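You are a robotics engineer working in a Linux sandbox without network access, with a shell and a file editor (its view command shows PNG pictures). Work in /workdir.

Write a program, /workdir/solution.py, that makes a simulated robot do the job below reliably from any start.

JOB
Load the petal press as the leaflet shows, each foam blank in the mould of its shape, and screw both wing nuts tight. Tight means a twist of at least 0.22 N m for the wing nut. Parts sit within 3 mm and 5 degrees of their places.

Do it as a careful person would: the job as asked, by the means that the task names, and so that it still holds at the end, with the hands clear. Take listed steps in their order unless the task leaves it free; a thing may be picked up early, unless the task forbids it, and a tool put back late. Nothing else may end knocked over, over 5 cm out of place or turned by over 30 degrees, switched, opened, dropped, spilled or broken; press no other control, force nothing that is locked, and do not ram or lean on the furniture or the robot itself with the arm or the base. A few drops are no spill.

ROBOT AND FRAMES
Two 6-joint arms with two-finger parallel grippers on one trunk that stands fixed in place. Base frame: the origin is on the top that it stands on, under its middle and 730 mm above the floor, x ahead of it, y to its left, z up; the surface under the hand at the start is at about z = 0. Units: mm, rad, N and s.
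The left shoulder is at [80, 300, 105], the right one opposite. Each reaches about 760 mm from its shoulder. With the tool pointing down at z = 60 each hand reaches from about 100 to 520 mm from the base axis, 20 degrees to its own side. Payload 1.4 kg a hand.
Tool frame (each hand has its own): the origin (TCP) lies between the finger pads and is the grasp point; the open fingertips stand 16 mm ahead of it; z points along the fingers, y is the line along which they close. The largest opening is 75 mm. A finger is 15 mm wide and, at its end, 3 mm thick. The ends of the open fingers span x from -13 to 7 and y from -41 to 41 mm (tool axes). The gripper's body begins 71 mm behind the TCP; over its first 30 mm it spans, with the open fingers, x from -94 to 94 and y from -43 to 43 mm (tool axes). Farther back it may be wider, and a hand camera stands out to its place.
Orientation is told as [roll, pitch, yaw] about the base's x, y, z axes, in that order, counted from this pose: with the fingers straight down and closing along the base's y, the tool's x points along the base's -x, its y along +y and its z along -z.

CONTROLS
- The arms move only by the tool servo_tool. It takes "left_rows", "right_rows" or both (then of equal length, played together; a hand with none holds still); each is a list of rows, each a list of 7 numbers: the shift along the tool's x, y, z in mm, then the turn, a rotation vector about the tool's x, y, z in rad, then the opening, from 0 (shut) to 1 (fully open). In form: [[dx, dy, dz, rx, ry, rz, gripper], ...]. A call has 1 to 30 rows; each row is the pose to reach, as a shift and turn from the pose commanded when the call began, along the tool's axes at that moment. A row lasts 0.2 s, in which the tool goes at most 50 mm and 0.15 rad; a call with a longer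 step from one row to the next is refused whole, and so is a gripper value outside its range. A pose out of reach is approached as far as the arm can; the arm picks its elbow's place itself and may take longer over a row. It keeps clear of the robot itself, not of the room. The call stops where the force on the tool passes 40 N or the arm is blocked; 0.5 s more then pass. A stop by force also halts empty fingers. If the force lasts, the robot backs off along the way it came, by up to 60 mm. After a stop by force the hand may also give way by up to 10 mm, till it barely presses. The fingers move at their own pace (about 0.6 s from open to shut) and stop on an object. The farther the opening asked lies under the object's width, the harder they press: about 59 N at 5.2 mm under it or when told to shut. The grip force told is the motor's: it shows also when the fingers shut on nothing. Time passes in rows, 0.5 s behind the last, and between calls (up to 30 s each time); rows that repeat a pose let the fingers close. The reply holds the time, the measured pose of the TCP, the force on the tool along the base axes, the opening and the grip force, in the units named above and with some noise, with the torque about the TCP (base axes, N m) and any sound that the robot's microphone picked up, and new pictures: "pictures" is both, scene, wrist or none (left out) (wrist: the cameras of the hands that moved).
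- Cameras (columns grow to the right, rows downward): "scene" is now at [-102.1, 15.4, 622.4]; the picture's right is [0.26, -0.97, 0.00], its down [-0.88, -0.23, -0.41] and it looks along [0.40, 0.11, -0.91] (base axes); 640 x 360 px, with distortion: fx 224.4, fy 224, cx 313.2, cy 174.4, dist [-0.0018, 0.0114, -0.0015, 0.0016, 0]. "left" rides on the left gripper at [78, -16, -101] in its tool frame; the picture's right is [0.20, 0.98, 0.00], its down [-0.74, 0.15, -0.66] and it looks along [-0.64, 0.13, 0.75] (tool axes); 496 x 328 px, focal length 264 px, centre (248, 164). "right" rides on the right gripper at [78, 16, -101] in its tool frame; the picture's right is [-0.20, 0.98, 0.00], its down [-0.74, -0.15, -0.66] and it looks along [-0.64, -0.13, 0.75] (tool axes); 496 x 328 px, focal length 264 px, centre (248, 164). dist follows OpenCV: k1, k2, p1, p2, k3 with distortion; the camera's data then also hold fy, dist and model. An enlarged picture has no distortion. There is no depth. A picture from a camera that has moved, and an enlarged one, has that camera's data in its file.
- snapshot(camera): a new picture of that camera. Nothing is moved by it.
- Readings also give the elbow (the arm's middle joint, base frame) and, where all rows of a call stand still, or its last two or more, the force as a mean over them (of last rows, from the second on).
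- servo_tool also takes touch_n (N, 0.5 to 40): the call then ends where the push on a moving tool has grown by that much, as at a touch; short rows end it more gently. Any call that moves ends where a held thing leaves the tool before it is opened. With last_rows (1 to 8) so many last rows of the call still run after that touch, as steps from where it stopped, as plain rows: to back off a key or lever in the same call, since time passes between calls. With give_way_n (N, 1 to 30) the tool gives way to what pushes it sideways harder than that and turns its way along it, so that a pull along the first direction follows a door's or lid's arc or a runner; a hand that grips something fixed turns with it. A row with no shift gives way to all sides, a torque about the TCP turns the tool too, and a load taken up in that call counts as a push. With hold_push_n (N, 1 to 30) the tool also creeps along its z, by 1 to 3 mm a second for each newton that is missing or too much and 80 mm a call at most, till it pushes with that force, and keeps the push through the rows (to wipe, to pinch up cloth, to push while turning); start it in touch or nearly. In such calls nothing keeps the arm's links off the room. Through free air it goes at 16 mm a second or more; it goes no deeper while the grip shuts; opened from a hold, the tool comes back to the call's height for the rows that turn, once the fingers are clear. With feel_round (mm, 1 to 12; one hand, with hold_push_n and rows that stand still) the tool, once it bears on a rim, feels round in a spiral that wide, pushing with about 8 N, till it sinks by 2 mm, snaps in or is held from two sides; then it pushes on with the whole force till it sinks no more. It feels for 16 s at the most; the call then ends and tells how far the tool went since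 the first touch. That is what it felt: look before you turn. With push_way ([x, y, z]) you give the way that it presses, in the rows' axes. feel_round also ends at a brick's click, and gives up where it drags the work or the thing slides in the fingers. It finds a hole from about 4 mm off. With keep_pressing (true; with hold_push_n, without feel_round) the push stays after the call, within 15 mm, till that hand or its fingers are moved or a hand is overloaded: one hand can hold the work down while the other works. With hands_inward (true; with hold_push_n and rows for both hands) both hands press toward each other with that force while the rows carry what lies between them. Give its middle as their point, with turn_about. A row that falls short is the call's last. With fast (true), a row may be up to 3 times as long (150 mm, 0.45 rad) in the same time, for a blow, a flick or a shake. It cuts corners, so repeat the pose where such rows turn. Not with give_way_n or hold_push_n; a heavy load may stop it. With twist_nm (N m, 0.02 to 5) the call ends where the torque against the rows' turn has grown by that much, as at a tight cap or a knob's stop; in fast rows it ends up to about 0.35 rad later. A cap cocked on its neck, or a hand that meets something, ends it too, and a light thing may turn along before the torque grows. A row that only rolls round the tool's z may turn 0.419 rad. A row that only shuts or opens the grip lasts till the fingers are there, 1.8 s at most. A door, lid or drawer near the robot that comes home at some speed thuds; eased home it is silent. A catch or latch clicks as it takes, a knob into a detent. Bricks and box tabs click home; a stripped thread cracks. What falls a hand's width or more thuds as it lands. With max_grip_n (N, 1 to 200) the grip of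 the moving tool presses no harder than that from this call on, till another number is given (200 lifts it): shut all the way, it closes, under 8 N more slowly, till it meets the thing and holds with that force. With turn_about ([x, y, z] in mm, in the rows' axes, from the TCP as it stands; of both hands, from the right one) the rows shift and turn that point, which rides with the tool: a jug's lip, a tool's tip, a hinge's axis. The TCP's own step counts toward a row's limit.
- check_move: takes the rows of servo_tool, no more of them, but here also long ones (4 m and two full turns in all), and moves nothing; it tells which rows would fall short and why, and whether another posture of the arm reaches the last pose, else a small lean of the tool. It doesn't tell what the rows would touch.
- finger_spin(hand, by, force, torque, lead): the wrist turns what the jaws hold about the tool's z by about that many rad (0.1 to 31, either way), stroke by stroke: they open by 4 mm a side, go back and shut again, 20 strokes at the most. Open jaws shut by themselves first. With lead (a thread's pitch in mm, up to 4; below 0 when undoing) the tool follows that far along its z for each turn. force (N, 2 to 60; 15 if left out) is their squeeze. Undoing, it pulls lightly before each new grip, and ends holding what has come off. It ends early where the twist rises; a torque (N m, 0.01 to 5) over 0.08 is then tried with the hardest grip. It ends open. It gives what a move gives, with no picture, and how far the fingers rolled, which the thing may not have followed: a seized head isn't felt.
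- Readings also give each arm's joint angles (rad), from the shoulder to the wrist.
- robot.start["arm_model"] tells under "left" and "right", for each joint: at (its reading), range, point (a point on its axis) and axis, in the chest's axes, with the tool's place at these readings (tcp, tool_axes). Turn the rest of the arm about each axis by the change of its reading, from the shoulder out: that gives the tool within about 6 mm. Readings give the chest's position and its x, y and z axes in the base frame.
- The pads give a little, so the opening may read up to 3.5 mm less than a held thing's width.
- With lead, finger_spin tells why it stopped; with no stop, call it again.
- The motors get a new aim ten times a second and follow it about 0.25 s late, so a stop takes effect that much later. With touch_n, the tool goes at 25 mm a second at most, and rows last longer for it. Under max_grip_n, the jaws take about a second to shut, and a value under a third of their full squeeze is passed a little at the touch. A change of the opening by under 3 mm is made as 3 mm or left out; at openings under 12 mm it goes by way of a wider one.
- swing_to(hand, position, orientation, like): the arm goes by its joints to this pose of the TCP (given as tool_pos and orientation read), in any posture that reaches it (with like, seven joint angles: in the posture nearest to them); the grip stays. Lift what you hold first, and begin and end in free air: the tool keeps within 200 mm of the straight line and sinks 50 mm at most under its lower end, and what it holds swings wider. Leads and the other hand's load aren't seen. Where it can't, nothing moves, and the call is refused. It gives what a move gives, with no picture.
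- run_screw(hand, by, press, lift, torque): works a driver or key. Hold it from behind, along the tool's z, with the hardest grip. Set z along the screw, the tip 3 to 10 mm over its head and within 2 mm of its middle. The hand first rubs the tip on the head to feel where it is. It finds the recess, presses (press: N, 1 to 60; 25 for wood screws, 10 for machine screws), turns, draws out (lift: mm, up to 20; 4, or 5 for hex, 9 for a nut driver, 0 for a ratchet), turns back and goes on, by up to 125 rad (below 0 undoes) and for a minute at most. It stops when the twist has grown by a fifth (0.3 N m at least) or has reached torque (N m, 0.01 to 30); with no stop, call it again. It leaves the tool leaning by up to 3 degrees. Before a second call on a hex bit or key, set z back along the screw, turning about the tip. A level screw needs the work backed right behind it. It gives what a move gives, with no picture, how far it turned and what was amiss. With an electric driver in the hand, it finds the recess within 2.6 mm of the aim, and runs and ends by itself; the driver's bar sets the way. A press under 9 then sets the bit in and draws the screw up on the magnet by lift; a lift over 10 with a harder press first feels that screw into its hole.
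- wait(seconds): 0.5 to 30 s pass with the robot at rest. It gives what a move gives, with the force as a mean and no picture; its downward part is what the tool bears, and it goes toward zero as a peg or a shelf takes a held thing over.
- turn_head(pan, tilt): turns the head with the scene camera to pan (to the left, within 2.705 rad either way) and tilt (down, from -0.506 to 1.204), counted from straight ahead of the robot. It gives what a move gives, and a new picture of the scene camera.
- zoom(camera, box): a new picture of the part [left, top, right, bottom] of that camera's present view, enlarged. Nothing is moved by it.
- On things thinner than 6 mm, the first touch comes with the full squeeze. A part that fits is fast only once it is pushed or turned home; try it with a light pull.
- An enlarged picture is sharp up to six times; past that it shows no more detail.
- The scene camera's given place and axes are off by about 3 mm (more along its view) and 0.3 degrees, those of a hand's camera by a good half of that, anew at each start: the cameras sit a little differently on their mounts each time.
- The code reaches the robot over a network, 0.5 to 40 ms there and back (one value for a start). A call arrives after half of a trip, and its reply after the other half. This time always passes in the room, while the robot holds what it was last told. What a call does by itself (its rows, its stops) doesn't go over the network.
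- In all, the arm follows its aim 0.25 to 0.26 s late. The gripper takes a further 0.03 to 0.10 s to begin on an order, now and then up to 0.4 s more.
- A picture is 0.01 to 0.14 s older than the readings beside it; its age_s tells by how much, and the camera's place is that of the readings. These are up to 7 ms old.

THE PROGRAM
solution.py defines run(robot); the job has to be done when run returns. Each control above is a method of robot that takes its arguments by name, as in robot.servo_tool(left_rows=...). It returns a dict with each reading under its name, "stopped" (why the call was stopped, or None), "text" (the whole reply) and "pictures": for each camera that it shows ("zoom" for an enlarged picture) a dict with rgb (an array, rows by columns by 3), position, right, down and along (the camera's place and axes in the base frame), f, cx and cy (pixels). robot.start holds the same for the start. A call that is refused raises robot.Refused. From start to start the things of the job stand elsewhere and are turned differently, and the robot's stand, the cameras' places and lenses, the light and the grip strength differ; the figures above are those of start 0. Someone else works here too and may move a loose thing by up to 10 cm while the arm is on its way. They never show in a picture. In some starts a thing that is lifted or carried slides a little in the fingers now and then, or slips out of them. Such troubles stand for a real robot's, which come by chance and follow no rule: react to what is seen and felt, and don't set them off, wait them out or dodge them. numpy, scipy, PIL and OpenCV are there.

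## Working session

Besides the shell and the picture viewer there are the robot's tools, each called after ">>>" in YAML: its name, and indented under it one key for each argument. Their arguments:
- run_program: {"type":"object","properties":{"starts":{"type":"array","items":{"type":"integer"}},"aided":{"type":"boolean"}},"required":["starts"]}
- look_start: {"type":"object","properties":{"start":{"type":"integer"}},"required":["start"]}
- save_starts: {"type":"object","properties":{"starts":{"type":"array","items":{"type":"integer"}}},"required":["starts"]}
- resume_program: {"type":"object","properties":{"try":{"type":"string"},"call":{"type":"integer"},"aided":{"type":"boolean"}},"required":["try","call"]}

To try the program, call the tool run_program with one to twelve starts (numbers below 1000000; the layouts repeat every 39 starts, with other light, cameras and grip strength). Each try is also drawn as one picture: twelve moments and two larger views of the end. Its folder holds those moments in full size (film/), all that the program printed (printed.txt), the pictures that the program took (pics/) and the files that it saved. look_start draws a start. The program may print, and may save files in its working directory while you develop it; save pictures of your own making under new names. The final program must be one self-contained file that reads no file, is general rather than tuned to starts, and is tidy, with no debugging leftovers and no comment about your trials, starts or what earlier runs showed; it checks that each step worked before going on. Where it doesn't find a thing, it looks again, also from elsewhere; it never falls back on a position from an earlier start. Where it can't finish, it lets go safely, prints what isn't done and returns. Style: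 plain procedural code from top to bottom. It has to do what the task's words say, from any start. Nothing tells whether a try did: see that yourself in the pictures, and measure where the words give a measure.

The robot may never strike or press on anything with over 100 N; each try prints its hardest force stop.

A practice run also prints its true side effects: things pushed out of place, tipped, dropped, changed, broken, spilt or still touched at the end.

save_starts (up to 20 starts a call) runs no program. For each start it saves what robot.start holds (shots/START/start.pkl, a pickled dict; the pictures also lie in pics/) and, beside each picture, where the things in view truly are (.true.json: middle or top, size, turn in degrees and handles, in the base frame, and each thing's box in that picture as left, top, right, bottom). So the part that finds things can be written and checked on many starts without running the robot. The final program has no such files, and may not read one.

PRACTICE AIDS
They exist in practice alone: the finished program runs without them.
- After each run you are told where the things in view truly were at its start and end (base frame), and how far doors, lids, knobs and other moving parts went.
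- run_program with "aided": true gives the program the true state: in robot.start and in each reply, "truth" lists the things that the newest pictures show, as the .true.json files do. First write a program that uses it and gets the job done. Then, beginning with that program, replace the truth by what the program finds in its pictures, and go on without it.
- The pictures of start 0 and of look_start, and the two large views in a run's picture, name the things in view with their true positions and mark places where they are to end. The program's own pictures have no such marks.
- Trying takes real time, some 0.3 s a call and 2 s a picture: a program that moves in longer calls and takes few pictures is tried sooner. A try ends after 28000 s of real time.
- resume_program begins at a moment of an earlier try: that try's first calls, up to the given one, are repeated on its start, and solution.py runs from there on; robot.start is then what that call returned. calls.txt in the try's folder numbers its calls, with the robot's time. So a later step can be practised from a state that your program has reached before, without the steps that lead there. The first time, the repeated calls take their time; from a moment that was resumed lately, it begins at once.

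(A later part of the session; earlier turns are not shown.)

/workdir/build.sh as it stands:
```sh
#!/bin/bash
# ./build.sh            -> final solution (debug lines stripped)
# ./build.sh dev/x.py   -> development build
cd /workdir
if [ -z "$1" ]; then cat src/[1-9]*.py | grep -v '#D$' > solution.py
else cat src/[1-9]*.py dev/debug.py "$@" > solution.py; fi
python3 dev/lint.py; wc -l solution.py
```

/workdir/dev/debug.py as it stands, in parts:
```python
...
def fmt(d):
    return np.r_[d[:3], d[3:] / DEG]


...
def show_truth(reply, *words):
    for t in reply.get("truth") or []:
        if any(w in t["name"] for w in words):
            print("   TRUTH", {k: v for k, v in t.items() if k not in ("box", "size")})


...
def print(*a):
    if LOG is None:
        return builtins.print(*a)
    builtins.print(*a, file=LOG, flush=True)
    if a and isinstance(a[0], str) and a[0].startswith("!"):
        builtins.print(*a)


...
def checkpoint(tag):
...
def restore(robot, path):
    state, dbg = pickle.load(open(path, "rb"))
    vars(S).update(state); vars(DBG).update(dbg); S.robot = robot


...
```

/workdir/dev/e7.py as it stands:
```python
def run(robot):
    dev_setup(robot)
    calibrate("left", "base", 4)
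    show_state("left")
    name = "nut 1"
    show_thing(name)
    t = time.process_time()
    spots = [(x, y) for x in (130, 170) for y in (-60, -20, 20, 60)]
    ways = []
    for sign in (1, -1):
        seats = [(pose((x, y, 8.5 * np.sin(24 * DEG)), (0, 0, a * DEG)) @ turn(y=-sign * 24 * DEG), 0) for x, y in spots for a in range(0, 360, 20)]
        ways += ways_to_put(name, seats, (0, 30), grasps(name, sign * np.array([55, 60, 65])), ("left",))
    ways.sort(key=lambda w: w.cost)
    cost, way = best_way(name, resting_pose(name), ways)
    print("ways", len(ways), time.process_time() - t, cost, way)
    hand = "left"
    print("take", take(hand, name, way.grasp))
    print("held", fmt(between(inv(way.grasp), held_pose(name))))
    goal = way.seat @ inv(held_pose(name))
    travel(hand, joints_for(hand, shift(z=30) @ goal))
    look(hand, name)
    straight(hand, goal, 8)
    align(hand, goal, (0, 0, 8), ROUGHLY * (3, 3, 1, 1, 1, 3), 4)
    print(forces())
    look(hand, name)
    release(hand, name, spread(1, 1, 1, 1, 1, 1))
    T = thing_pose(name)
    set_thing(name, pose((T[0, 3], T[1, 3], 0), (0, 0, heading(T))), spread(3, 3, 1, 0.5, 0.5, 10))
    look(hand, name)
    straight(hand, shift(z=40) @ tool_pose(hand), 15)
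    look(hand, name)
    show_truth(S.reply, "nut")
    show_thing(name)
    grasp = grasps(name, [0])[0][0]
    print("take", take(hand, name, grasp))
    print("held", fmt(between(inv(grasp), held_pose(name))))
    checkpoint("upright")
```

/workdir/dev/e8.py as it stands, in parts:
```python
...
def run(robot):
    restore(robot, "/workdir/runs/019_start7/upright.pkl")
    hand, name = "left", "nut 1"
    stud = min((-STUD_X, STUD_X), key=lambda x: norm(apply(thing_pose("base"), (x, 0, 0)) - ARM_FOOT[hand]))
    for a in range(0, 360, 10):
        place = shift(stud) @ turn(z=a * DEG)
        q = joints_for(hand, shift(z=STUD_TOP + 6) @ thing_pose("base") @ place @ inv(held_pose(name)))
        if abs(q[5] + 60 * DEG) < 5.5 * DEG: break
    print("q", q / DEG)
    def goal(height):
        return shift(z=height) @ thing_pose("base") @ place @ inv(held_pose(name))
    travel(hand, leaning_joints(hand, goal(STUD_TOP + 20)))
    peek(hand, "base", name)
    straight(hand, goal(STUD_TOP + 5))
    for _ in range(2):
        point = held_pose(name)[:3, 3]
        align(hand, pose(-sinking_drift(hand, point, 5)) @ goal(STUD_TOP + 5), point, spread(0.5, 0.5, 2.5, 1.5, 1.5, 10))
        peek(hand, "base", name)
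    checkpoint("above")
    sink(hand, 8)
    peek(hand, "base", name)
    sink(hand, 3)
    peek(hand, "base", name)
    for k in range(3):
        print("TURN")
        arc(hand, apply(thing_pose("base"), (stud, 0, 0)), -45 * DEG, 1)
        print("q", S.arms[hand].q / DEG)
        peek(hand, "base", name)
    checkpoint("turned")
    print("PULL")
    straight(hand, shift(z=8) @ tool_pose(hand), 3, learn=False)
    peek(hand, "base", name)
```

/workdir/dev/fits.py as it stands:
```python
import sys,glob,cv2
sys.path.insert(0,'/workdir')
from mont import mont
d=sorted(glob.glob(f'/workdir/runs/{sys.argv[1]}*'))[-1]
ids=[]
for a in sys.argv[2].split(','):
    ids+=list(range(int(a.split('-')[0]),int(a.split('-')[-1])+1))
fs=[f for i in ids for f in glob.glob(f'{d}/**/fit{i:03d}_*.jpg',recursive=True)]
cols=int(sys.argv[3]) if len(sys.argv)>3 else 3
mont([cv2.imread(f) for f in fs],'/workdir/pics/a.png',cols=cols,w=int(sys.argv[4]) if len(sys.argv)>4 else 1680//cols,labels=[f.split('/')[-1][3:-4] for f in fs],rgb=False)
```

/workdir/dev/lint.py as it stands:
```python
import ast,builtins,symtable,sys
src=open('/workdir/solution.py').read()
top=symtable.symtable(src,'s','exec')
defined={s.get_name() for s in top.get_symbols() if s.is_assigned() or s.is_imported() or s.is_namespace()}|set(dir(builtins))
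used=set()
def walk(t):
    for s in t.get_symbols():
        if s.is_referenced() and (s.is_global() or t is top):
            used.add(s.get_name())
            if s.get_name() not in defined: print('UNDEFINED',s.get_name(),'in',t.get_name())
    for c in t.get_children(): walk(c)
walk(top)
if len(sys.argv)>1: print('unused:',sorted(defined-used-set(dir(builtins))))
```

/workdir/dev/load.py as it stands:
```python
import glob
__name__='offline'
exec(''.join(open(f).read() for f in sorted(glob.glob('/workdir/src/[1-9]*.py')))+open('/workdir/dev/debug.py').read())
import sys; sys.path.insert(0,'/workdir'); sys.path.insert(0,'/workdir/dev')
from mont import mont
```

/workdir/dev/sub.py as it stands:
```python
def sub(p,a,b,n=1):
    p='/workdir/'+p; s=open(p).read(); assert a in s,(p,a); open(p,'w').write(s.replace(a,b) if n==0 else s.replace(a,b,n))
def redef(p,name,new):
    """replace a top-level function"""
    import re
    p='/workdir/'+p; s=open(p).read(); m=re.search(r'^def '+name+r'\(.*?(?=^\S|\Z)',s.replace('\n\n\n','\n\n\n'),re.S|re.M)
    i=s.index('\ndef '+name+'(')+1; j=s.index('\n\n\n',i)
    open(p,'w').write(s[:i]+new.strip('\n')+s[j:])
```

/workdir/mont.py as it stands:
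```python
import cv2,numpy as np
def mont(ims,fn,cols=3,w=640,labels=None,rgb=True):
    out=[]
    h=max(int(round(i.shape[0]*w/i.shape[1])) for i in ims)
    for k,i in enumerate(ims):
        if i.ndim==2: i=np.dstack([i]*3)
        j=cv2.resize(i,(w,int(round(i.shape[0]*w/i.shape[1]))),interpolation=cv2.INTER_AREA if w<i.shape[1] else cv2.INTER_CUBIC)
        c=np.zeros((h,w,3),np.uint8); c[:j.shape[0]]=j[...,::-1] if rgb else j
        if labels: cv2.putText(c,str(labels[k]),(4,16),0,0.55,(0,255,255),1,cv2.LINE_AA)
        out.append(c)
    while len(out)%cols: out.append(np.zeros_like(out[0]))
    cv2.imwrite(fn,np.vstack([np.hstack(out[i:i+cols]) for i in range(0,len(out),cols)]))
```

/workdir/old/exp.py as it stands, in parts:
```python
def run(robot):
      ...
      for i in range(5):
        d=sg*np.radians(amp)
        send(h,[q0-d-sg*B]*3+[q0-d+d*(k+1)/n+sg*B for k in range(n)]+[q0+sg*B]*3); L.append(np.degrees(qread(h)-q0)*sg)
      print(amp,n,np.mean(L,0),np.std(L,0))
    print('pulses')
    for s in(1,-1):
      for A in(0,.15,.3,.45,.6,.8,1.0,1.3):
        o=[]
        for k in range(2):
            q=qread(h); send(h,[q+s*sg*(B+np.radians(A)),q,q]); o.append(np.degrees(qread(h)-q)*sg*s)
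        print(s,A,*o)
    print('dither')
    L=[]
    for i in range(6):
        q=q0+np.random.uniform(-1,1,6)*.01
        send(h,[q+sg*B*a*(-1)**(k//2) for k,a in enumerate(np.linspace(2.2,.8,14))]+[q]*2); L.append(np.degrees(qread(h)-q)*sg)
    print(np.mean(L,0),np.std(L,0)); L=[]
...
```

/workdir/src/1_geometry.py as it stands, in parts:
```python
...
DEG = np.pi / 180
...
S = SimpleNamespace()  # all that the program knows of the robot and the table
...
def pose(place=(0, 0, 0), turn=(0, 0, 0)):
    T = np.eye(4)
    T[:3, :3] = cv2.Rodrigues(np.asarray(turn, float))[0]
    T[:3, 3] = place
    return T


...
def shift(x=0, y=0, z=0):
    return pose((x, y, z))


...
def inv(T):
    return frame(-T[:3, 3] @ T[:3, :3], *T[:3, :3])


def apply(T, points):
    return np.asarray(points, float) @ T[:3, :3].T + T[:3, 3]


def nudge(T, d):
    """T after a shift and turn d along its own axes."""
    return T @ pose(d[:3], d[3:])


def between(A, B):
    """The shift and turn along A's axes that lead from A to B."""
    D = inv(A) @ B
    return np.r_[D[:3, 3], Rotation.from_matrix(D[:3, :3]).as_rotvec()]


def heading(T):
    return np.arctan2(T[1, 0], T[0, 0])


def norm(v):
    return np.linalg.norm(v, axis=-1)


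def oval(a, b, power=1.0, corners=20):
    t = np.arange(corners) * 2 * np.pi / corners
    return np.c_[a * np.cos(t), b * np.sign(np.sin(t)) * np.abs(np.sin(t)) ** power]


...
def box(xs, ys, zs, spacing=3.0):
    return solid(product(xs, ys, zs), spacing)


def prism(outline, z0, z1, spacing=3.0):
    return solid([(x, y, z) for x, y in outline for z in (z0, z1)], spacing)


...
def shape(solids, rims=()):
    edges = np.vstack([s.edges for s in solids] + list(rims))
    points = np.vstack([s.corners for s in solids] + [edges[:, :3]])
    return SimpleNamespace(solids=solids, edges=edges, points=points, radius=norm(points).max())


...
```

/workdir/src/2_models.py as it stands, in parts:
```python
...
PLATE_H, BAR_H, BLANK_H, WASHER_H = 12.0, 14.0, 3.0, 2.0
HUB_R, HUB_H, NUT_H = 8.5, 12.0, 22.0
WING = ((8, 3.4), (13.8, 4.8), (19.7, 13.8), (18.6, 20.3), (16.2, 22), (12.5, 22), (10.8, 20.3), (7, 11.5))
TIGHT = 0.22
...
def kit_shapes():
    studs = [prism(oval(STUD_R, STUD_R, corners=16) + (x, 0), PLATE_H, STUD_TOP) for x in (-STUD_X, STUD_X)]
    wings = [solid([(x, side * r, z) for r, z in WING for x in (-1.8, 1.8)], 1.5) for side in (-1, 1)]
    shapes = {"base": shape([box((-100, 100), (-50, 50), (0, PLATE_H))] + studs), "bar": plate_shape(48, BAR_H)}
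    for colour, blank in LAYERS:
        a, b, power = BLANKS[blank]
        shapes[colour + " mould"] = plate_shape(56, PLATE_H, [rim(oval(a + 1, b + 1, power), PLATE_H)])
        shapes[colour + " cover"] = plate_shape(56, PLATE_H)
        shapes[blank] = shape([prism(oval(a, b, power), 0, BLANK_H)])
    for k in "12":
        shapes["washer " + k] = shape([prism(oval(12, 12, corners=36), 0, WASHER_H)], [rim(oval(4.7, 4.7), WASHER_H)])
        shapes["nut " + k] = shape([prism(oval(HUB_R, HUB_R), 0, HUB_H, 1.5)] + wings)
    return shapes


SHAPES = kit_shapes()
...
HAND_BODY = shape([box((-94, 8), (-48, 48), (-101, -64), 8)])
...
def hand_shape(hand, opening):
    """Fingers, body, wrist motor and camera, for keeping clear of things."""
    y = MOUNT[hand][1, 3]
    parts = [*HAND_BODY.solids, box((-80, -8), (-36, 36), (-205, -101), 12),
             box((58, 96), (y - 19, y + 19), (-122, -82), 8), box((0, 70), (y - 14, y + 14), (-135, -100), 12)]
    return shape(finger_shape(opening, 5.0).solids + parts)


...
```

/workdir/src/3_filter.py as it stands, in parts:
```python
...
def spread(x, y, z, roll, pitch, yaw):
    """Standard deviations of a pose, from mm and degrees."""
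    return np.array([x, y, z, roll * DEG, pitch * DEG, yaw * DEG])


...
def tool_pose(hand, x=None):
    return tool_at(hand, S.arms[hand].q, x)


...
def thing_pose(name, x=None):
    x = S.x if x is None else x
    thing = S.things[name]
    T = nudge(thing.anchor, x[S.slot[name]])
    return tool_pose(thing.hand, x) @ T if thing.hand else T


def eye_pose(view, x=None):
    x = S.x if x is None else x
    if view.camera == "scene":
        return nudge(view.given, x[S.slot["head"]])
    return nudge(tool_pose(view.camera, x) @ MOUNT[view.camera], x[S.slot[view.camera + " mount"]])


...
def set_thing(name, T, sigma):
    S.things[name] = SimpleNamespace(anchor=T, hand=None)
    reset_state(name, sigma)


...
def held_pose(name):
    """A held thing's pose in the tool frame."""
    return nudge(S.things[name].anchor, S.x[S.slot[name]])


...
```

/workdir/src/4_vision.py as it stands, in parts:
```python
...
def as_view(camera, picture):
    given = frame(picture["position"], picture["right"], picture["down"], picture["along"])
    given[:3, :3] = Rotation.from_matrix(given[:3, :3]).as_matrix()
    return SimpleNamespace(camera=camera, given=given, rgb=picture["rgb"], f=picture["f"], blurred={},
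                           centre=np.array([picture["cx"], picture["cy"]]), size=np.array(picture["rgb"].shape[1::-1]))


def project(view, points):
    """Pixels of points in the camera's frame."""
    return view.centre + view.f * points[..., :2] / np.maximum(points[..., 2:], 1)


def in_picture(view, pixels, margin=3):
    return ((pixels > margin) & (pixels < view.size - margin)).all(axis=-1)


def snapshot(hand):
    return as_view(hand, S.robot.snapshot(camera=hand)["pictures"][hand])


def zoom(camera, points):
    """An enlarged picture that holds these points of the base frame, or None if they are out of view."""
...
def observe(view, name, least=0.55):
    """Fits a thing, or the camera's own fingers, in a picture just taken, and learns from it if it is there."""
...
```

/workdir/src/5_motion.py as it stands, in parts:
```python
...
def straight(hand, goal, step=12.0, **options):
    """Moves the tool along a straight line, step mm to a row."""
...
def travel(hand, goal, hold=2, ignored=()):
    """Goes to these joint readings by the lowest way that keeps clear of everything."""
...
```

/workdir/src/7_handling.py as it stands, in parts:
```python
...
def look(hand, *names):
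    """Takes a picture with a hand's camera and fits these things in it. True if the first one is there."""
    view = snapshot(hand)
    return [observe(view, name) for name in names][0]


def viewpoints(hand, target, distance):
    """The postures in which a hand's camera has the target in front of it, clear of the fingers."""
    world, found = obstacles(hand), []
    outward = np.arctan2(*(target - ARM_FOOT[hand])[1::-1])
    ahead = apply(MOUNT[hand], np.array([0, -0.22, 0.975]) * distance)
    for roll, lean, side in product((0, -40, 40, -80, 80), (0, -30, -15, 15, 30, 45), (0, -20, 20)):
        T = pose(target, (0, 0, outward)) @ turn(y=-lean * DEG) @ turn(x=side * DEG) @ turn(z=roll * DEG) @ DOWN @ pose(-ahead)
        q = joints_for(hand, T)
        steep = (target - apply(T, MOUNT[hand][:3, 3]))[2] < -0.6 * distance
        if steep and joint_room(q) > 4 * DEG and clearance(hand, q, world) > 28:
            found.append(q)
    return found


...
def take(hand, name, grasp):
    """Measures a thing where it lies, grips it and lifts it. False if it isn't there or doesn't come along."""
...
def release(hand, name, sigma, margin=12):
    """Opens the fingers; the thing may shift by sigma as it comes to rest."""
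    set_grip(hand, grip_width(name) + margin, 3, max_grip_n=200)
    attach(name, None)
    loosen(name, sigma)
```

```bash
cd /workdir && cat runs/020*/log.txt | cut -c1-200; python3 dev/fits.py 020 33,35,37,39,41,43,45,47,49 3
```

```text
q [ -1.07  21.41  74.07  89.44   0.34 -59.29]
   travel left h=330 margin=-4 ends 20 18
   fit#32 left base: q=0.78 n=176 chi=1.3 d=[-1.02 -0.41  0.3  -0.17  0.17 -0.06]
   fit#33 left nut 1: q=0.83 n=132 chi=0.2 d=[-0.23 -0.08 -0.36  0.08  0.12 -0.09]
   TRUTH press base [400.0, 187.0, 59.0] 106.0 0 [0.0, 118.0]
   TRUTH wing nut [389.0, 257.0, 148.0] -34.0 9 [134.0, 162.0]
   EST nut on base [ 69.88 -11.31 134.96] axis [ 3.15  8.5  56.57] yaw -33 tool z 160.3 t=90 F=[-6.  -0.5 -4.1] M=[0.03 0.04 0.07] w=38.5 g=26.8
   align 13 [ 0.06 -0.17 -0.29 -1.21 -1.99 -5.94]
   fit#34 left base: q=0.83 n=170 chi=0.3 d=[ 0.4  -0.23 -0.07 -0.03 -0.04  0.02]
   fit#35 left nut 1: q=0.74 n=131 chi=0.1 d=[-0.06 -0.03 -0.23 -0.03 -0.03 -0.03]
   TRUTH press base [400.0, 187.0, 59.0] 106.0 0 [0.0, 118.0]
   TRUTH wing nut [380.0, 253.0, 136.0] -41.0 3 [124.0, 148.0]
   EST nut on base [ 69.66   0.31 122.55] axis [ 1.83  1.42 57.25] yaw -40 tool z 148.3 t=108 F=[-0.5 -0.3  0.1] M=[0.01 0.07 0.04] w=38.5 g=26.9
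   align 13 [ 0.95  0.23 -1.56 -1.06 -2.84 -6.04]
   fit#36 left base: q=0.83 n=169 chi=0.4 d=[ 0.16 -0.56  0.09 -0.08 -0.01  0.02]
   fit#37 left nut 1: q=0.76 n=131 chi=0.1 d=[-0.04 -0.03 -0.16 -0.02 -0.02 -0.01]
   TRUTH press base [400.0, 187.0, 59.0] 106.0 0 [0.0, 118.0]
   TRUTH wing nut [380.0, 254.0, 135.0] -41.0 3 [123.0, 147.0]
   EST nut on base [ 69.94  -0.38 121.27] axis [ 1.93  2.24 57.22] yaw -40 tool z 147.1 t=123 F=[3.4 0.3 1.5] M=[ 0.    0.07 -0.04] w=38.5 g=27.0
CHECKPOINT above time 123.3
   fit#38 left base: q=0.85 n=165 chi=0.8 d=[ 0.22  0.31 -0.18  0.    0.02  0.02]
   fit#39 left nut 1: q=0.80 n=132 chi=0.1 d=[-0.05 -0.05 -0.14  0.02 -0.01 -0.02]
   TRUTH press base [400.0, 187.0, 59.0] 106.0 0 [0.0, 118.0]
   TRUTH wing nut [383.0, 254.0, 129.0] -41.0 3 [117.0, 141.0]
   EST nut on base [ 69.14  -2.59 115.47] axis [ 1.75  1.45 57.25] yaw -40 tool z 141.5 t=125 F=[-0.8 -0.6  3. ] M=[0.02 0.   0.03] w=38.5 g=26.8
   fit#40 left base: q=0.84 n=165 chi=0.2 d=[ 0.11 -0.1   0.03 -0.03  0.02  0.02]
   fit#41 left nut 1: q=0.80 n=130 chi=0.0 d=[-0.04 -0.04 -0.11  0.04 -0.01 -0.04]
   TRUTH press base [400.0, 187.0, 59.0] 106.0 0 [0.0, 118.0]
   TRUTH wing nut [383.0, 254.0, 129.0] -41.0 3 [117.0, 141.0]
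   EST nut on base [ 69.05  -2.79 115.47] axis [ 1.8   1.46 57.25] yaw -40 tool z 141.5 t=126 F=[-3.6  0.   1.9] M=[ 0.06 -0.04  0.03] w=38.5 g=26.9
TURN
q [ -5.38  26.45  68.29  88.17  -1.9  -12.93]
   fit#42 left base: q=0.75 n=281 chi=2.0 d=[-0.31 -0.48  1.02 -0.26  0.06 -0.16]
   fit#43 left nut 1: q=0.87 n=122 chi=0.1 d=[-0.08 -0.06 -0.11  0.06  0.01 -0.06]
   TRUTH press base [400.0, 187.0, 59.0] 106.0 0 [0.0, 118.0]
   TRUTH wing nut [387.0, 252.0, 129.0] -85.0 4 [117.0, 141.0]
   EST nut on base [ 65.46  -7.18 115.32] axis [ 3.27  1.07 57.19] yaw -85 tool z 141.5 t=129 F=[-7.6  1.7 -2.3] M=[0.04 0.02 0.07] w=38.5 g=26.8
TURN
q [-10.93  27.1   67.98  87.92  -2.41  26.61]
   fit#44 left base: q=0.69 n=326 chi=5.7 d=[ 0.7   1.23 -0.37  0.13 -0.09 -0.18]
   fit#45 left nut 1: q=0.85 n=130 chi=0.1 d=[-0.02  0.   -0.11  0.09  0.   -0.09]
   TRUTH press base [400.0, 187.0, 59.0] 106.0 0 [0.0, 118.0]
   TRUTH wing nut [394.0, 245.0, 125.0] -130.0 4 [113.0, 137.0]
   EST nut on base [ 56.46 -10.86 111.36] axis [ 4.32  0.16 57.13] yaw 230 tool z 137.6 t=131 F=[6.4 0.1 2. ] M=[ 0.04 -0.02  0.05] w=38.5 g=26.7
TURN
q [-15.54  21.78  76.13  86.55  -2.53  66.98]
   fit#46 left base: q=0.69 n=294 chi=3.0 d=[ 0.43 -0.71 -0.37 -0.09 -0.14 -0.16]
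   fit#47 left nut 1: q=0.77 n=130 chi=0.3 d=[ 0.05 -0.12 -0.05  0.03 -0.04  0.01]
   TRUTH press base [400.0, 187.0, 59.0] 106.0 0 [0.0, 118.0]
   TRUTH wing nut [390.0, 237.0, 123.0] -175.0 4 [111.0, 135.0]
   EST nut on base [ 49.79  -3.2  108.92] axis [ 3.77 -2.09 57.13] yaw 185 tool z 135.2 t=134 F=[4.8 0.  1.3] M=[-0.02  0.01  0.03] w=38.5 g=26.6
CHECKPOINT turned time 134.1
PULL
   fit#48 left base: q=0.67 n=297 chi=0.6 d=[-0.28 -0.34  0.19 -0.08  0.05  0.07]
   fit#49 left nut 1: q=0.73 n=130 chi=0.2 d=[ 0.05 -0.11 -0.05  0.02 -0.03  0.01]
   TRUTH press base [400.0, 187.0, 59.0] 106.0 0 [0.0, 118.0]
   TRUTH wing nut [394.0, 236.0, 128.0] -175.0 4 [117.0, 140.0]
   EST nut on base [ 46.81  -7.43 114.58] axis [ 4.37 -1.25 57.12] yaw 185 tool z 140.8 t=136 F=[-6.1  1.7 -3.5] M=[ 0.02 -0.06 -0.01] w=38.5 g=26.8
```

View /workdir/pics/a.png

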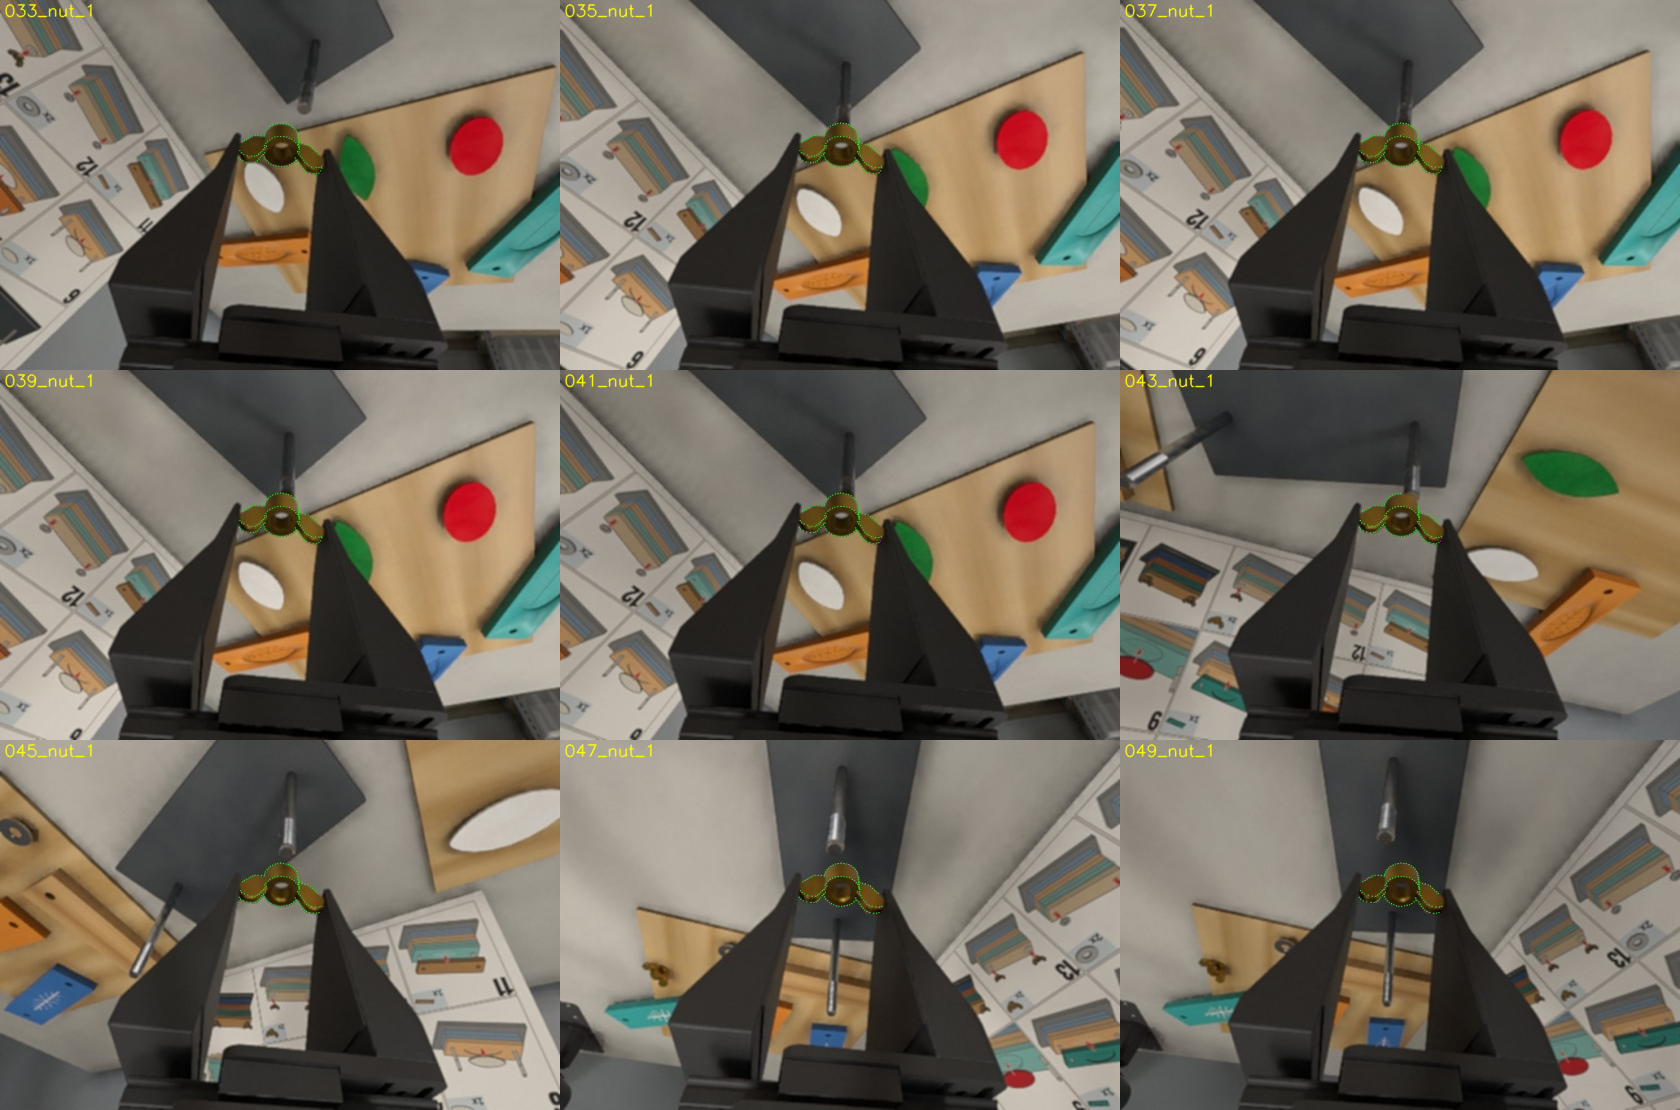

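```bash
cd /workdir && cat > dev/e9.py <<'E'


def wrist_zoom(hand, name):
    S.lenses[hand].given = None
    return zoom(hand, apply(thing_pose(name), SHAPES[name].points))


def run(robot):
    restore(robot, "/workdir/runs/019_start7/upright.pkl")
    hand, name = "left", "nut 1"
    log = []
    def shot(tag):
        v = wrist_zoom(hand, name)
        Z = inv(eye_pose(v)) @ thing_pose(name)
        log.append((tag, v.rgb, v.f, v.centre, Z, eye_pose(v), S.arms[hand].opening))
        return v
    observe(shot("held"), name)
    straight(hand, shift(z=-29) @ tool_pose(hand), 8)
    release(hand, name, spread(1, 1, 1, 1, 1, 1))
    T = thing_pose(name)
    set_thing(name, pose((T[0, 3], T[1, 3], 0), (0, 0, heading(T))), spread(3, 3, 0.1, 0.05, 0.05, 10))
    look(hand, name)
    T = thing_pose(name)
    straight(hand, shift(z=40) @ tool_pose(hand), 15)
    P = [q for d in (170, 200) for q in viewpoints(hand, apply(T, (0, 0, 10)), d)]
    rng = np.random.default_rng(1)
    for k in range(9):
        travel(hand, P[rng.integers(len(P))])
        r = robot.snapshot(camera=hand); show_truth(r, "nut")
        view = as_view(hand, r["pictures"][hand])
        observe(shot(k), name)
    pickle.dump(log, open("out.pkl", "wb"))
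E
./build.sh dev/e9.py
```

```text
1226 solution.py
```

>>> resume_program:
  try: "019_start7"
  call: 66
  aided: true

```text
start 7: the program ran to its end; ended at 137 s after 35 calls; force stops 0; side effects: none; picture: runs/021_start7/film.png
truly, at the start (base frame, mm): press base middle [400.0, 187.0, 59.0], turned 106.0 degrees; petal mould middle [362.0, 647.0, 12.0], turned -120.0 degrees; leaf blank middle [375.0, 385.0, 16.0], turned -90.0 degrees; mould cover middle [491.0, -184.0, 12.0], turned -79.0 degrees; petal mould middle [539.0, 504.0, 12.0], turned -178.0 degrees; lily blank middle [480.0, 385.0, 16.0], turned -90.0 degrees; mould cover middle [370.0, -142.0, 12.0], turned 83.0 degrees; petal mould middle [208.0, 518.0, 12.0], turned 59.0 degrees; tulip blank middle [270.0, 385.0, 16.0], turned -90.0 degrees; mould cover middle [232.0, -146.0, 12.0], turned 33.0 degrees; clamp bar middle [440.0, 5.0, 13.0], turned 0.0 degrees; washer middle [315.0, 35.0, 15.0], turned 90.0 degrees; washer middle [315.0, -27.0, 15.0], turned 90.0 degrees; wing nut middle [160.0, 34.0, 9.0], turned -135.0 degrees; wing nut middle [232.0, -44.0, 15.0], turned -36.0 degrees; parts board middle [375.0, 485.0, 7.0], turned -90.0 degrees
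truly, at the end (base frame, mm): press base middle [400.0, 187.0, 59.0], turned 106.0 degrees; petal mould middle [362.0, 647.0, 12.0], turned -120.0 degrees; leaf blank middle [375.0, 385.0, 16.0], turned -90.0 degrees; mould cover middle [494.0, -187.0, 12.0], turned -79.0 degrees; mould cover middle [373.0, -145.0, 12.0], turned 83.0 degrees; petal mould middle [208.0, 518.0, 12.0], turned 59.0 degrees; tulip blank middle [270.0, 385.0, 16.0], turned -90.0 degrees; mould cover middle [235.0, -149.0, 12.0], turned 33.0 degrees; wing nut middle [134.0, 18.0, 11.0], turned -58.0 degrees; wing nut middle [233.0, -45.0, 14.0], turned -36.0 degrees; parts board middle [378.0, -99.0, 7.0], turned -90.0 degrees
```

```bash
cd /workdir && grep -v travel runs/021*/log.txt | cut -c1-160 | grep -v TRUTH; python3 dev/fits.py 021 32,34-42 4
```

```text
   fit#32 left nut 1: q=0.57 n=130 chi=1.0 d=[-0.3  -0.2  -0.5   0.38 -0.19 -0.52]
   fit#33 left nut 1: q=0.70 n=147 chi=1.4 d=[ 0.15 -3.88 -0.37 -0.09  0.04 -0.01]
   fit#34 left nut 1: q=0.62 n=143 chi=1.8 d=[-0.06 -0.9  -0.88 -0.17 -0.01 -0.66]
   fit#35 left nut 1: q=0.58 n=143 chi=0.9 d=[ 0.17 -0.27 -0.4  -0.11 -0.03  0.07]
   fit#36 left nut 1: q=0.38 n=148 chi=0.0 d=[-0.4  -0.41 -0.79 -0.09  0.06  0.01]
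   fit#37 left nut 1: q=0.58 n=120 chi=1.7 d=[ 0.34 -1.3  -0.7  -0.18 -0.11 -0.01]
   fit#38 left nut 1: q=0.58 n=145 chi=0.3 d=[-0.22  0.29 -0.19  0.04 -0.01  0.09]
   fit#39 left nut 1: q=0.55 n=150 chi=0.0 d=[ 0.7   0.21 -0.15 -0.04 -0.06 -0.14]
   fit#40 left nut 1: q=0.45 n=138 chi=0.0 d=[-0.18  0.36 -0.25  0.11  0.   -0.12]
   fit#41 left nut 1: q=0.61 n=120 chi=1.1 d=[ 0.13 -0.83 -0.67 -0.13 -0.06 -0.07]
   fit#42 left nut 1: q=0.47 n=147 chi=0.0 d=[ 0.22 -0.85 -0.42 -0.05  0.03 -0.12]
```

View /workdir/pics/a.png

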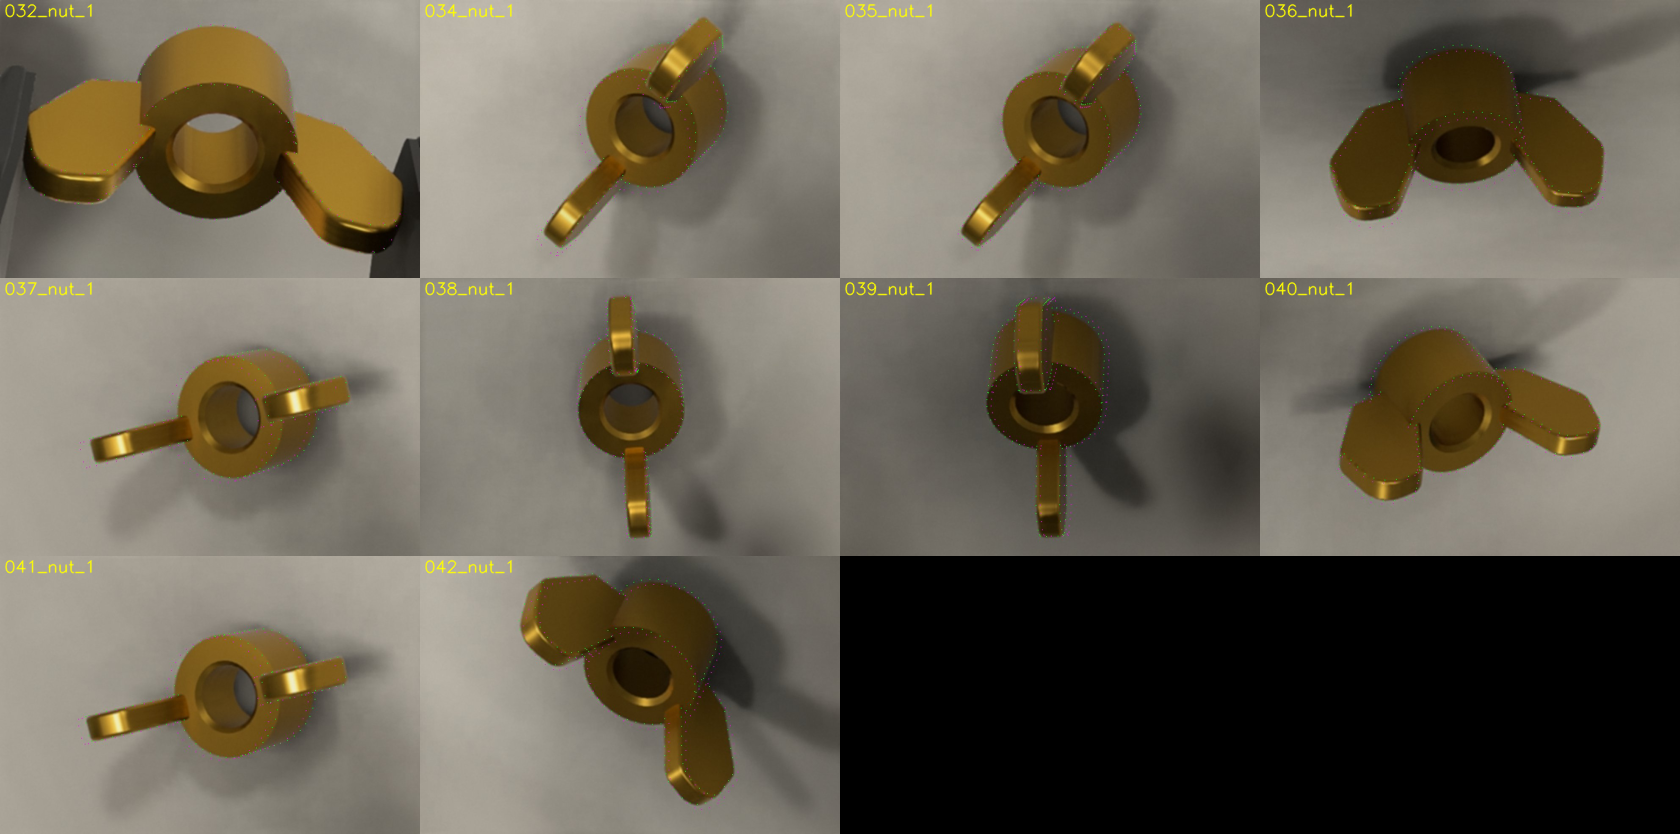

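```bash
cd /workdir && cat > /tmp/nutfit.py <<'E'
exec(open('/workdir/dev/load.py').read())
from scipy.optimize import least_squares
from scipy.ndimage import distance_transform_edt as edt, map_coordinates
log=pickle.load(open('/workdir/runs/021_start7/out.pkl','rb'))
data=[]
for tag,rgb,f,c,Z,eye,op in log:
    im=cv2.GaussianBlur(rgb.astype(np.float32),(0,0),0.7); R,G,B=im.transpose(2,0,1)
    ratio=(R-B)/(R+B+10)
    m=(ratio>0.27)
    m=cv2.morphologyEx(m.astype(np.uint8),cv2.MORPH_CLOSE,np.ones((3,3)))
    cs,_=cv2.findContours(m,cv2.RETR_EXTERNAL,cv2.CHAIN_APPROX_NONE); cn=max(cs,key=len)[:,0]+0.5
    # push half a pixel outward
    t=np.roll(cn,-3,0)-np.roll(cn,3,0); n=t[:,::-1]*(1,-1)/np.maximum(norm(t),1e-6)[:,None]
    if ((cn-cn.mean(0))*n).sum()<0: n=-n
    cn=(cn+0.5*n)[::4]; cn=cn[(cn>3).all(1)&(cn<np.array(rgb.shape[1::-1])-3).all(1)]
    data.append((cn,f,c,Z,rgb,eye))
W0=np.array([(8,3.4),(13.0,4.5),(14.3,5.6),(19.4,13.0),(19.7,14.5),(18.8,19.7),(18,21),(16.2,22),(12.5,22),(11,20.7),(7,11.5)])
def sd_convex(P,pts):
    h=ConvexHull(P); return (pts@h.equations[:,:2].T+h.equations[:,2]).max(1)
circle=oval(1,1,corners=48)
def parts(s):
    R,H,t=s[:3]; W=s[3:].reshape(-1,2)
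    return [np.array([(x*R,y*R,z) for x,y in circle for z in (0,H)])]+[np.array([(x,sg*r,z) for r,z in W for x in (-t,t)]) for sg in (-1,1)]
def res1(i,s,d):
    cn,f,c,Z,_,_=data[i]; T=nudge(Z,d*spread(1,1,1,1,1,1))
    sd=[]
    for P in parts(s):
        p=apply(T,P); sd.append(sd_convex(c+f*p[:,:2]/p[:,2:],cn))
    return np.min(sd,0)*Z[2,3]/f/0.1
s0=np.r_[8.5,12,1.8,W0.ravel()]; n=len(s0)
def res(p):
    return np.concatenate([res1(i,p[:n],p[n+6*i:n+6*i+6]) for i in range(len(data))]+[(p[:n]-s0)/np.r_[0.001,1,1,np.full(n-3,.5)],p[n:]/5])
from scipy.sparse import lil_matrix
r0=res(np.r_[s0,np.zeros(60)]); sp=lil_matrix((len(r0),n+60),dtype=int); k=0
for i in range(len(data)):
    m=len(data[i][0]); sp[k:k+m,:n]=1; sp[k:k+m,n+6*i:n+6*i+6]=1; k+=m
for j in range(n+60): sp[k+j,j]=1
r=least_squares(res,np.r_[s0,np.zeros(60)],jac_sparsity=sp,loss='soft_l1',diff_step=None,max_nfev=60,x_scale='jac',tr_solver='lsmr')
print(np.abs(r.fun).mean(), r.x[:3], r.x[3:n].reshape(-1,2).round(2).tolist())
for i in range(len(data)):
    T=data[i][5]@nudge(data[i][3],r.x[n+6*i:n+6*i+6]*spread(1,1,1,1,1,1))
    print(r.x[n+6*i:n+6*i+6], T[:3,3], T[:3,2]/DEG)
E
time python3 /tmp/nutfit.py
```

```text
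1.3463980703653353 [ 8.5  12.02  1.68] [[9.12, 3.39], [14.22, 4.76], [14.31, 5.56], [20.16, 13.11], [20.19, 14.69], [19.18, 19.81], [18.07, 21.35], [16.23, 22.05], [12.69, 21.71], [11.26, 20.78], [7.04, 11.52]]
[-1.71 -0.37 -3.03  1.61 -1.63 -1.37] [132.36  23.01  23.3 ] [ 0.41  1.65 57.27]
[ 0.79  2.36 -6.07  0.09 -0.11 -0.82] [133.76  15.49  -6.08] [ 0.05  0.13 57.3 ]
[ 0.97  3.   -5.5   0.25 -0.15 -0.07] [133.95  15.07  -5.51] [ 0.    0.29 57.3 ]
[ 4.53  0.65 -4.75  0.47  2.02 -0.18] [129.75  15.16  -4.76] [-1.97 -0.64 57.26]
[ 0.31  1.41 -5.21 -0.32 -0.02  0.27] [133.76  16.7   -5.22] [ 0.19 -0.26 57.29]
[ 0.16  3.59 -5.9   0.99 -0.18  0.11] [134.83  15.18  -5.92] [-0.35  0.94 57.29]
[ 1.52  4.3  -4.66 -1.26 -1.19 -2.35] [134.16  13.86  -4.68] [ 1.66 -0.49 57.27]
[ 3.33  3.12 -4.34 -0.33  0.76 -0.72] [132.    13.94  -4.37] [-0.48 -0.67 57.29]
[ 0.09  1.72 -4.99 -0.29  0.06  0.09] [134.04  16.82  -5.02] [ 0.1  -0.28 57.3 ]
[ 3.72  0.73 -4.86 -0.29  1.17 -0.42] [130.38  15.86  -4.89] [-0.84 -0.84 57.28]
real	0m4.489s
user	0m4.533s
sys	0m0.092s
```

```bash
cd /workdir && python3 - <<'E'
import numpy as np
P=np.array([[133.76,15.49,-6.08],[133.95,15.07,-5.51],[129.75,15.16,-4.76],[133.76,16.7,-5.22],[134.83,15.18,-5.92],[134.16,13.86,-4.68],[132.,13.94,-4.37],[134.04,16.82,-5.02],[130.38,15.86,-4.89]])
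import pickle
log=pickle.load(open('/workdir/runs/021_start7/out.pkl','rb'))[1:]
E=np.array([l[5][:3,3] for l in log]); print(E.round(0))
for k in (1,0.98,0.97,0.96,0.95,0.94):
    Q=E+(P-E)*k; print(k,Q.mean(0).round(2),Q.std(0).round(2))
E
```

```text
[[ 99. 116. 176.]
 [ 98. 118. 180.]
 [256. 122. 131.]
 [ 81. 102. 182.]
 [ 92. 101. 186.]
 [ 82. 143. 157.]
 [189. 155. 149.]
 [ 81. 102. 181.]
 [211. 127. 162.]]
1 [132.96  15.34  -5.16] [1.71 0.98 0.54]
0.98 [132.94  17.45  -1.72] [0.54 0.7  0.38]
0.97 [1.3294e+02 1.8500e+01 1.0000e-02] [0.51 0.6  0.4 ]
0.96 [132.93  19.55   1.73] [1.04 0.54 0.5 ]
0.95 [132.92  20.61   3.45] [1.66 0.54 0.63]
0.94 [132.91  21.66   5.18] [2.29 0.6  0.78]
```

```bash
cd /workdir && python3 - <<'E'
import sys; sys.path.insert(0,'dev')
from sub import *
sub('src/2_models.py','''HUB_R, HUB_H, NUT_H = 8.5, 12.0, 22.0
WING = ((8, 3.4), (13.8, 4.8), (19.7, 13.8), (18.6, 20.3), (16.2, 22), (12.5, 22), (10.8, 20.3), (7, 11.5))''',
'''HUB_R, HUB_H, NUT_H = 8.25, 11.65, 21.4
WING = ((8, 3.2), (13.8, 4.7), (19.6, 12.8), (18.7, 19.2), (17.5, 20.7), (15.7, 21.4), (12.3, 21.1), (10.9, 20.2), (6.8, 11.2))''')
sub('src/2_models.py','for x in (-1.8, 1.8)]','for x in (-1.65, 1.65)]')
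sub('src/2_models.py','prism(oval(HUB_R, HUB_R), 0, HUB_H, 1.5)] + wings)','prism(oval(HUB_R, HUB_R, corners=32), 0, HUB_H, 1.5)] + wings)')
redef('src/4_vision.py','zoom','''
def zoom(camera, points, most=6):
    """An enlarged picture that holds these points of the base frame, or None if they are out of view."""
    lens = S.lenses[camera]
    pixels = project(lens, apply(inv(eye_pose(lens)), points))
    if not in_picture(lens, pixels.mean(axis=0), -10):
        return None
    low, high = pixels.min(axis=0), pixels.max(axis=0)
    half = lens.size / 2 * np.clip(((high - low + 8) / lens.size).max(), 1 / most, 1)
    middle = np.clip((low + high) / 2, half, lens.size - half)
    corners = [int(v) for v in (*np.ceil(middle - half), *np.floor(middle + half))]
    return as_view(camera, S.robot.zoom(camera=camera, box=corners)["pictures"]["zoom"])
''')
sub('src/7_handling.py','''def viewpoints(''','''def look_closely(hand, name, *others):
    """As look, in an enlarged picture round the first thing."""
    view = zoom(hand, apply(thing_pose(name), SHAPES[name].points), 2.2)
    return [observe(view, each) for each in (name, *others)][0]


def viewpoints(''')
sub('src/2_models.py','''    parts = [*HAND_BODY.solids,''','''    parts = [box((-94, 8), (-58, 58), (-101, -56), 8),''')
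E
sed -i 's/    grasp = grasps(name, \[0\])\[0\]\[0\]/    checkpoint("standing"); grasp = grasps(name, [20])[0][0]/; s/way.seat @ inv(held_pose(name))/way.seat @ inv(held_pose(name))/; s/for sign in (1, -1):/for sign in (1,):/' dev/e7.py
python3 - <<'E'
s=open('/workdir/dev/e7.py').read()
s=s.replace('''    print("take", take(hand, name, grasp))
    print("held", fmt(between(inv(grasp), held_pose(name))))
    checkpoint("upright")''','''    print("take", take(hand, name, grasp))
    look_closely(hand, name)
    print("held", fmt(between(inv(grasp), held_pose(name))))
    checkpoint("upright")
    thread(robot)''')
e=open('/workdir/dev/e8.py').read()
e=e.replace('def run(robot):\n    restore(robot, "/workdir/runs/019_start7/upright.pkl")','def thread(robot):')
e=e.replace('abs(q[5] + 60 * DEG) < 5.5 * DEG','abs(q[5] + 45 * DEG) < 6 * DEG and q[1:4].sum() < 175 * DEG').replace("for k in range(3):","for k in range(2):")
open('/workdir/dev/e7.py','w').write(s); open('/workdir/dev/e8.py','w').write(e)
E
./build.sh dev/e8.py dev/e7.py
```

```text
1290 solution.py
```

>>> run_program:
  starts: [7]
  aided: true

```text
start 7: the program crashed; ended at 36 s after 28 calls; force stops 0; side effects: none; picture: runs/022_start7/film.png
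truly, at the start (base frame, mm): press base middle [400.0, 187.0, 59.0], turned 106.0 degrees; petal mould middle [362.0, 647.0, 12.0], turned -120.0 degrees; leaf blank middle [375.0, 385.0, 16.0], turned -90.0 degrees; mould cover middle [491.0, -184.0, 12.0], turned -79.0 degrees; petal mould middle [539.0, 504.0, 12.0], turned -178.0 degrees; lily blank middle [480.0, 385.0, 16.0], turned -90.0 degrees; mould cover middle [370.0, -142.0, 12.0], turned 83.0 degrees; petal mould middle [208.0, 518.0, 12.0], turned 59.0 degrees; tulip blank middle [270.0, 385.0, 16.0], turned -90.0 degrees; mould cover middle [232.0, -146.0, 12.0], turned 33.0 degrees; clamp bar middle [440.0, 5.0, 13.0], turned 0.0 degrees; washer middle [315.0, 35.0, 15.0], turned 90.0 degrees; washer middle [315.0, -27.0, 15.0], turned 90.0 degrees; wing nut middle [160.0, 34.0, 9.0], turned -135.0 degrees; wing nut middle [232.0, -44.0, 15.0], turned -36.0 degrees; parts board middle [375.0, 485.0, 7.0], turned -90.0 degrees
truly, at the end (base frame, mm): press base middle [400.0, 187.0, 59.0], turned 106.0 degrees; petal mould middle [362.0, 647.0, 12.0], turned -120.0 degrees; leaf blank middle [375.0, 385.0, 16.0], turned -90.0 degrees; mould cover middle [491.0, -184.0, 12.0], turned -79.0 degrees; petal mould middle [539.0, 504.0, 12.0], turned -178.0 degrees; lily blank middle [480.0, 385.0, 16.0], turned -90.0 degrees; mould cover middle [370.0, -142.0, 12.0], turned 83.0 degrees; petal mould middle [208.0, 518.0, 12.0], turned 59.0 degrees; tulip blank middle [270.0, 385.0, 16.0], turned -90.0 degrees; mould cover middle [232.0, -146.0, 12.0], turned 33.0 degrees; clamp bar middle [440.0, 5.0, 13.0], turned 0.0 degrees; washer middle [315.0, 35.0, 15.0], turned 90.0 degrees; washer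 middle [315.0, -27.0, 15.0], turned 90.0 degrees; wing nut middle [160.0, 34.0, 9.0], turned -135.0 degrees; wing nut middle [232.0, -44.0, 15.0], turned -36.0 degrees; parts board middle [375.0, -95.0, 7.0], turned -90.0 degrees
Traceback (most recent call last):
  File "solution.py", line 1268, in run
    print("take", take(hand, name, way.grasp))
                                   ^^^^^^^^^
AttributeError: 'NoneType' object has no attribute 'grasp'
```

```bash
cd /workdir && sed -i 's/for sign in (1,):/for sign in (1, -1):/; s/for x in (130, 170) for y in (-60, -20, 20, 60)/for x in (110, 130, 150) for y in (-20, 20, 60, 100)/' dev/e7.py && ./build.sh dev/e8.py dev/e7.py
```

```text
1290 solution.py
```

>>> run_program:
  starts: [7]
  aided: true

```text
start 7: the program ran to its end; ended at 116 s after 88 calls; force stops 0; side effects: press nut0 is still touched; picture: runs/023_start7/film.png
truly, at the start (base frame, mm): press base middle [400.0, 187.0, 59.0], turned 106.0 degrees; petal mould middle [362.0, 647.0, 12.0], turned -120.0 degrees; leaf blank middle [375.0, 385.0, 16.0], turned -90.0 degrees; mould cover middle [491.0, -184.0, 12.0], turned -79.0 degrees; petal mould middle [539.0, 504.0, 12.0], turned -178.0 degrees; lily blank middle [480.0, 385.0, 16.0], turned -90.0 degrees; mould cover middle [370.0, -142.0, 12.0], turned 83.0 degrees; petal mould middle [208.0, 518.0, 12.0], turned 59.0 degrees; tulip blank middle [270.0, 385.0, 16.0], turned -90.0 degrees; mould cover middle [232.0, -146.0, 12.0], turned 33.0 degrees; clamp bar middle [440.0, 5.0, 13.0], turned 0.0 degrees; washer middle [315.0, 35.0, 15.0], turned 90.0 degrees; washer middle [315.0, -27.0, 15.0], turned 90.0 degrees; wing nut middle [160.0, 34.0,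 9.0], turned -135.0 degrees; wing nut middle [232.0, -44.0, 15.0], turned -36.0 degrees; parts board middle [375.0, 485.0, 7.0], turned -90.0 degrees
truly, at the end (base frame, mm): press base middle [400.0, 187.0, 59.0], turned 106.0 degrees; leaf blank middle [375.0, 385.0, 16.0], turned -90.0 degrees; mould cover middle [491.0, -184.0, 12.0], turned -79.0 degrees; petal mould middle [539.0, 504.0, 12.0], turned -178.0 degrees; lily blank middle [480.0, 385.0, 16.0], turned -90.0 degrees; mould cover middle [370.0, -142.0, 12.0], turned 83.0 degrees; tulip blank middle [270.0, 385.0, 16.0], turned -90.0 degrees; mould cover middle [232.0, -146.0, 12.0], turned 33.0 degrees; clamp bar middle [440.0, 5.0, 13.0], turned 0.0 degrees; washer middle [315.0, 35.0, 15.0], turned 90.0 degrees; washer middle [315.0, -27.0, 15.0], turned 90.0 degrees; wing nut middle [378.0, 250.0, 136.0], turned 29.0 degrees; wing nut middle [232.0, -44.0, 15.0], turned -36.0 degrees; parts board middle [375.0, 485.0, 7.0], turned -90.0 degrees; leaflet middle [648.0, 159.0, 133.0], turned -89.0 degrees; parts board middle [375.0, -95.0, 7.0], turned -90.0 degrees
```

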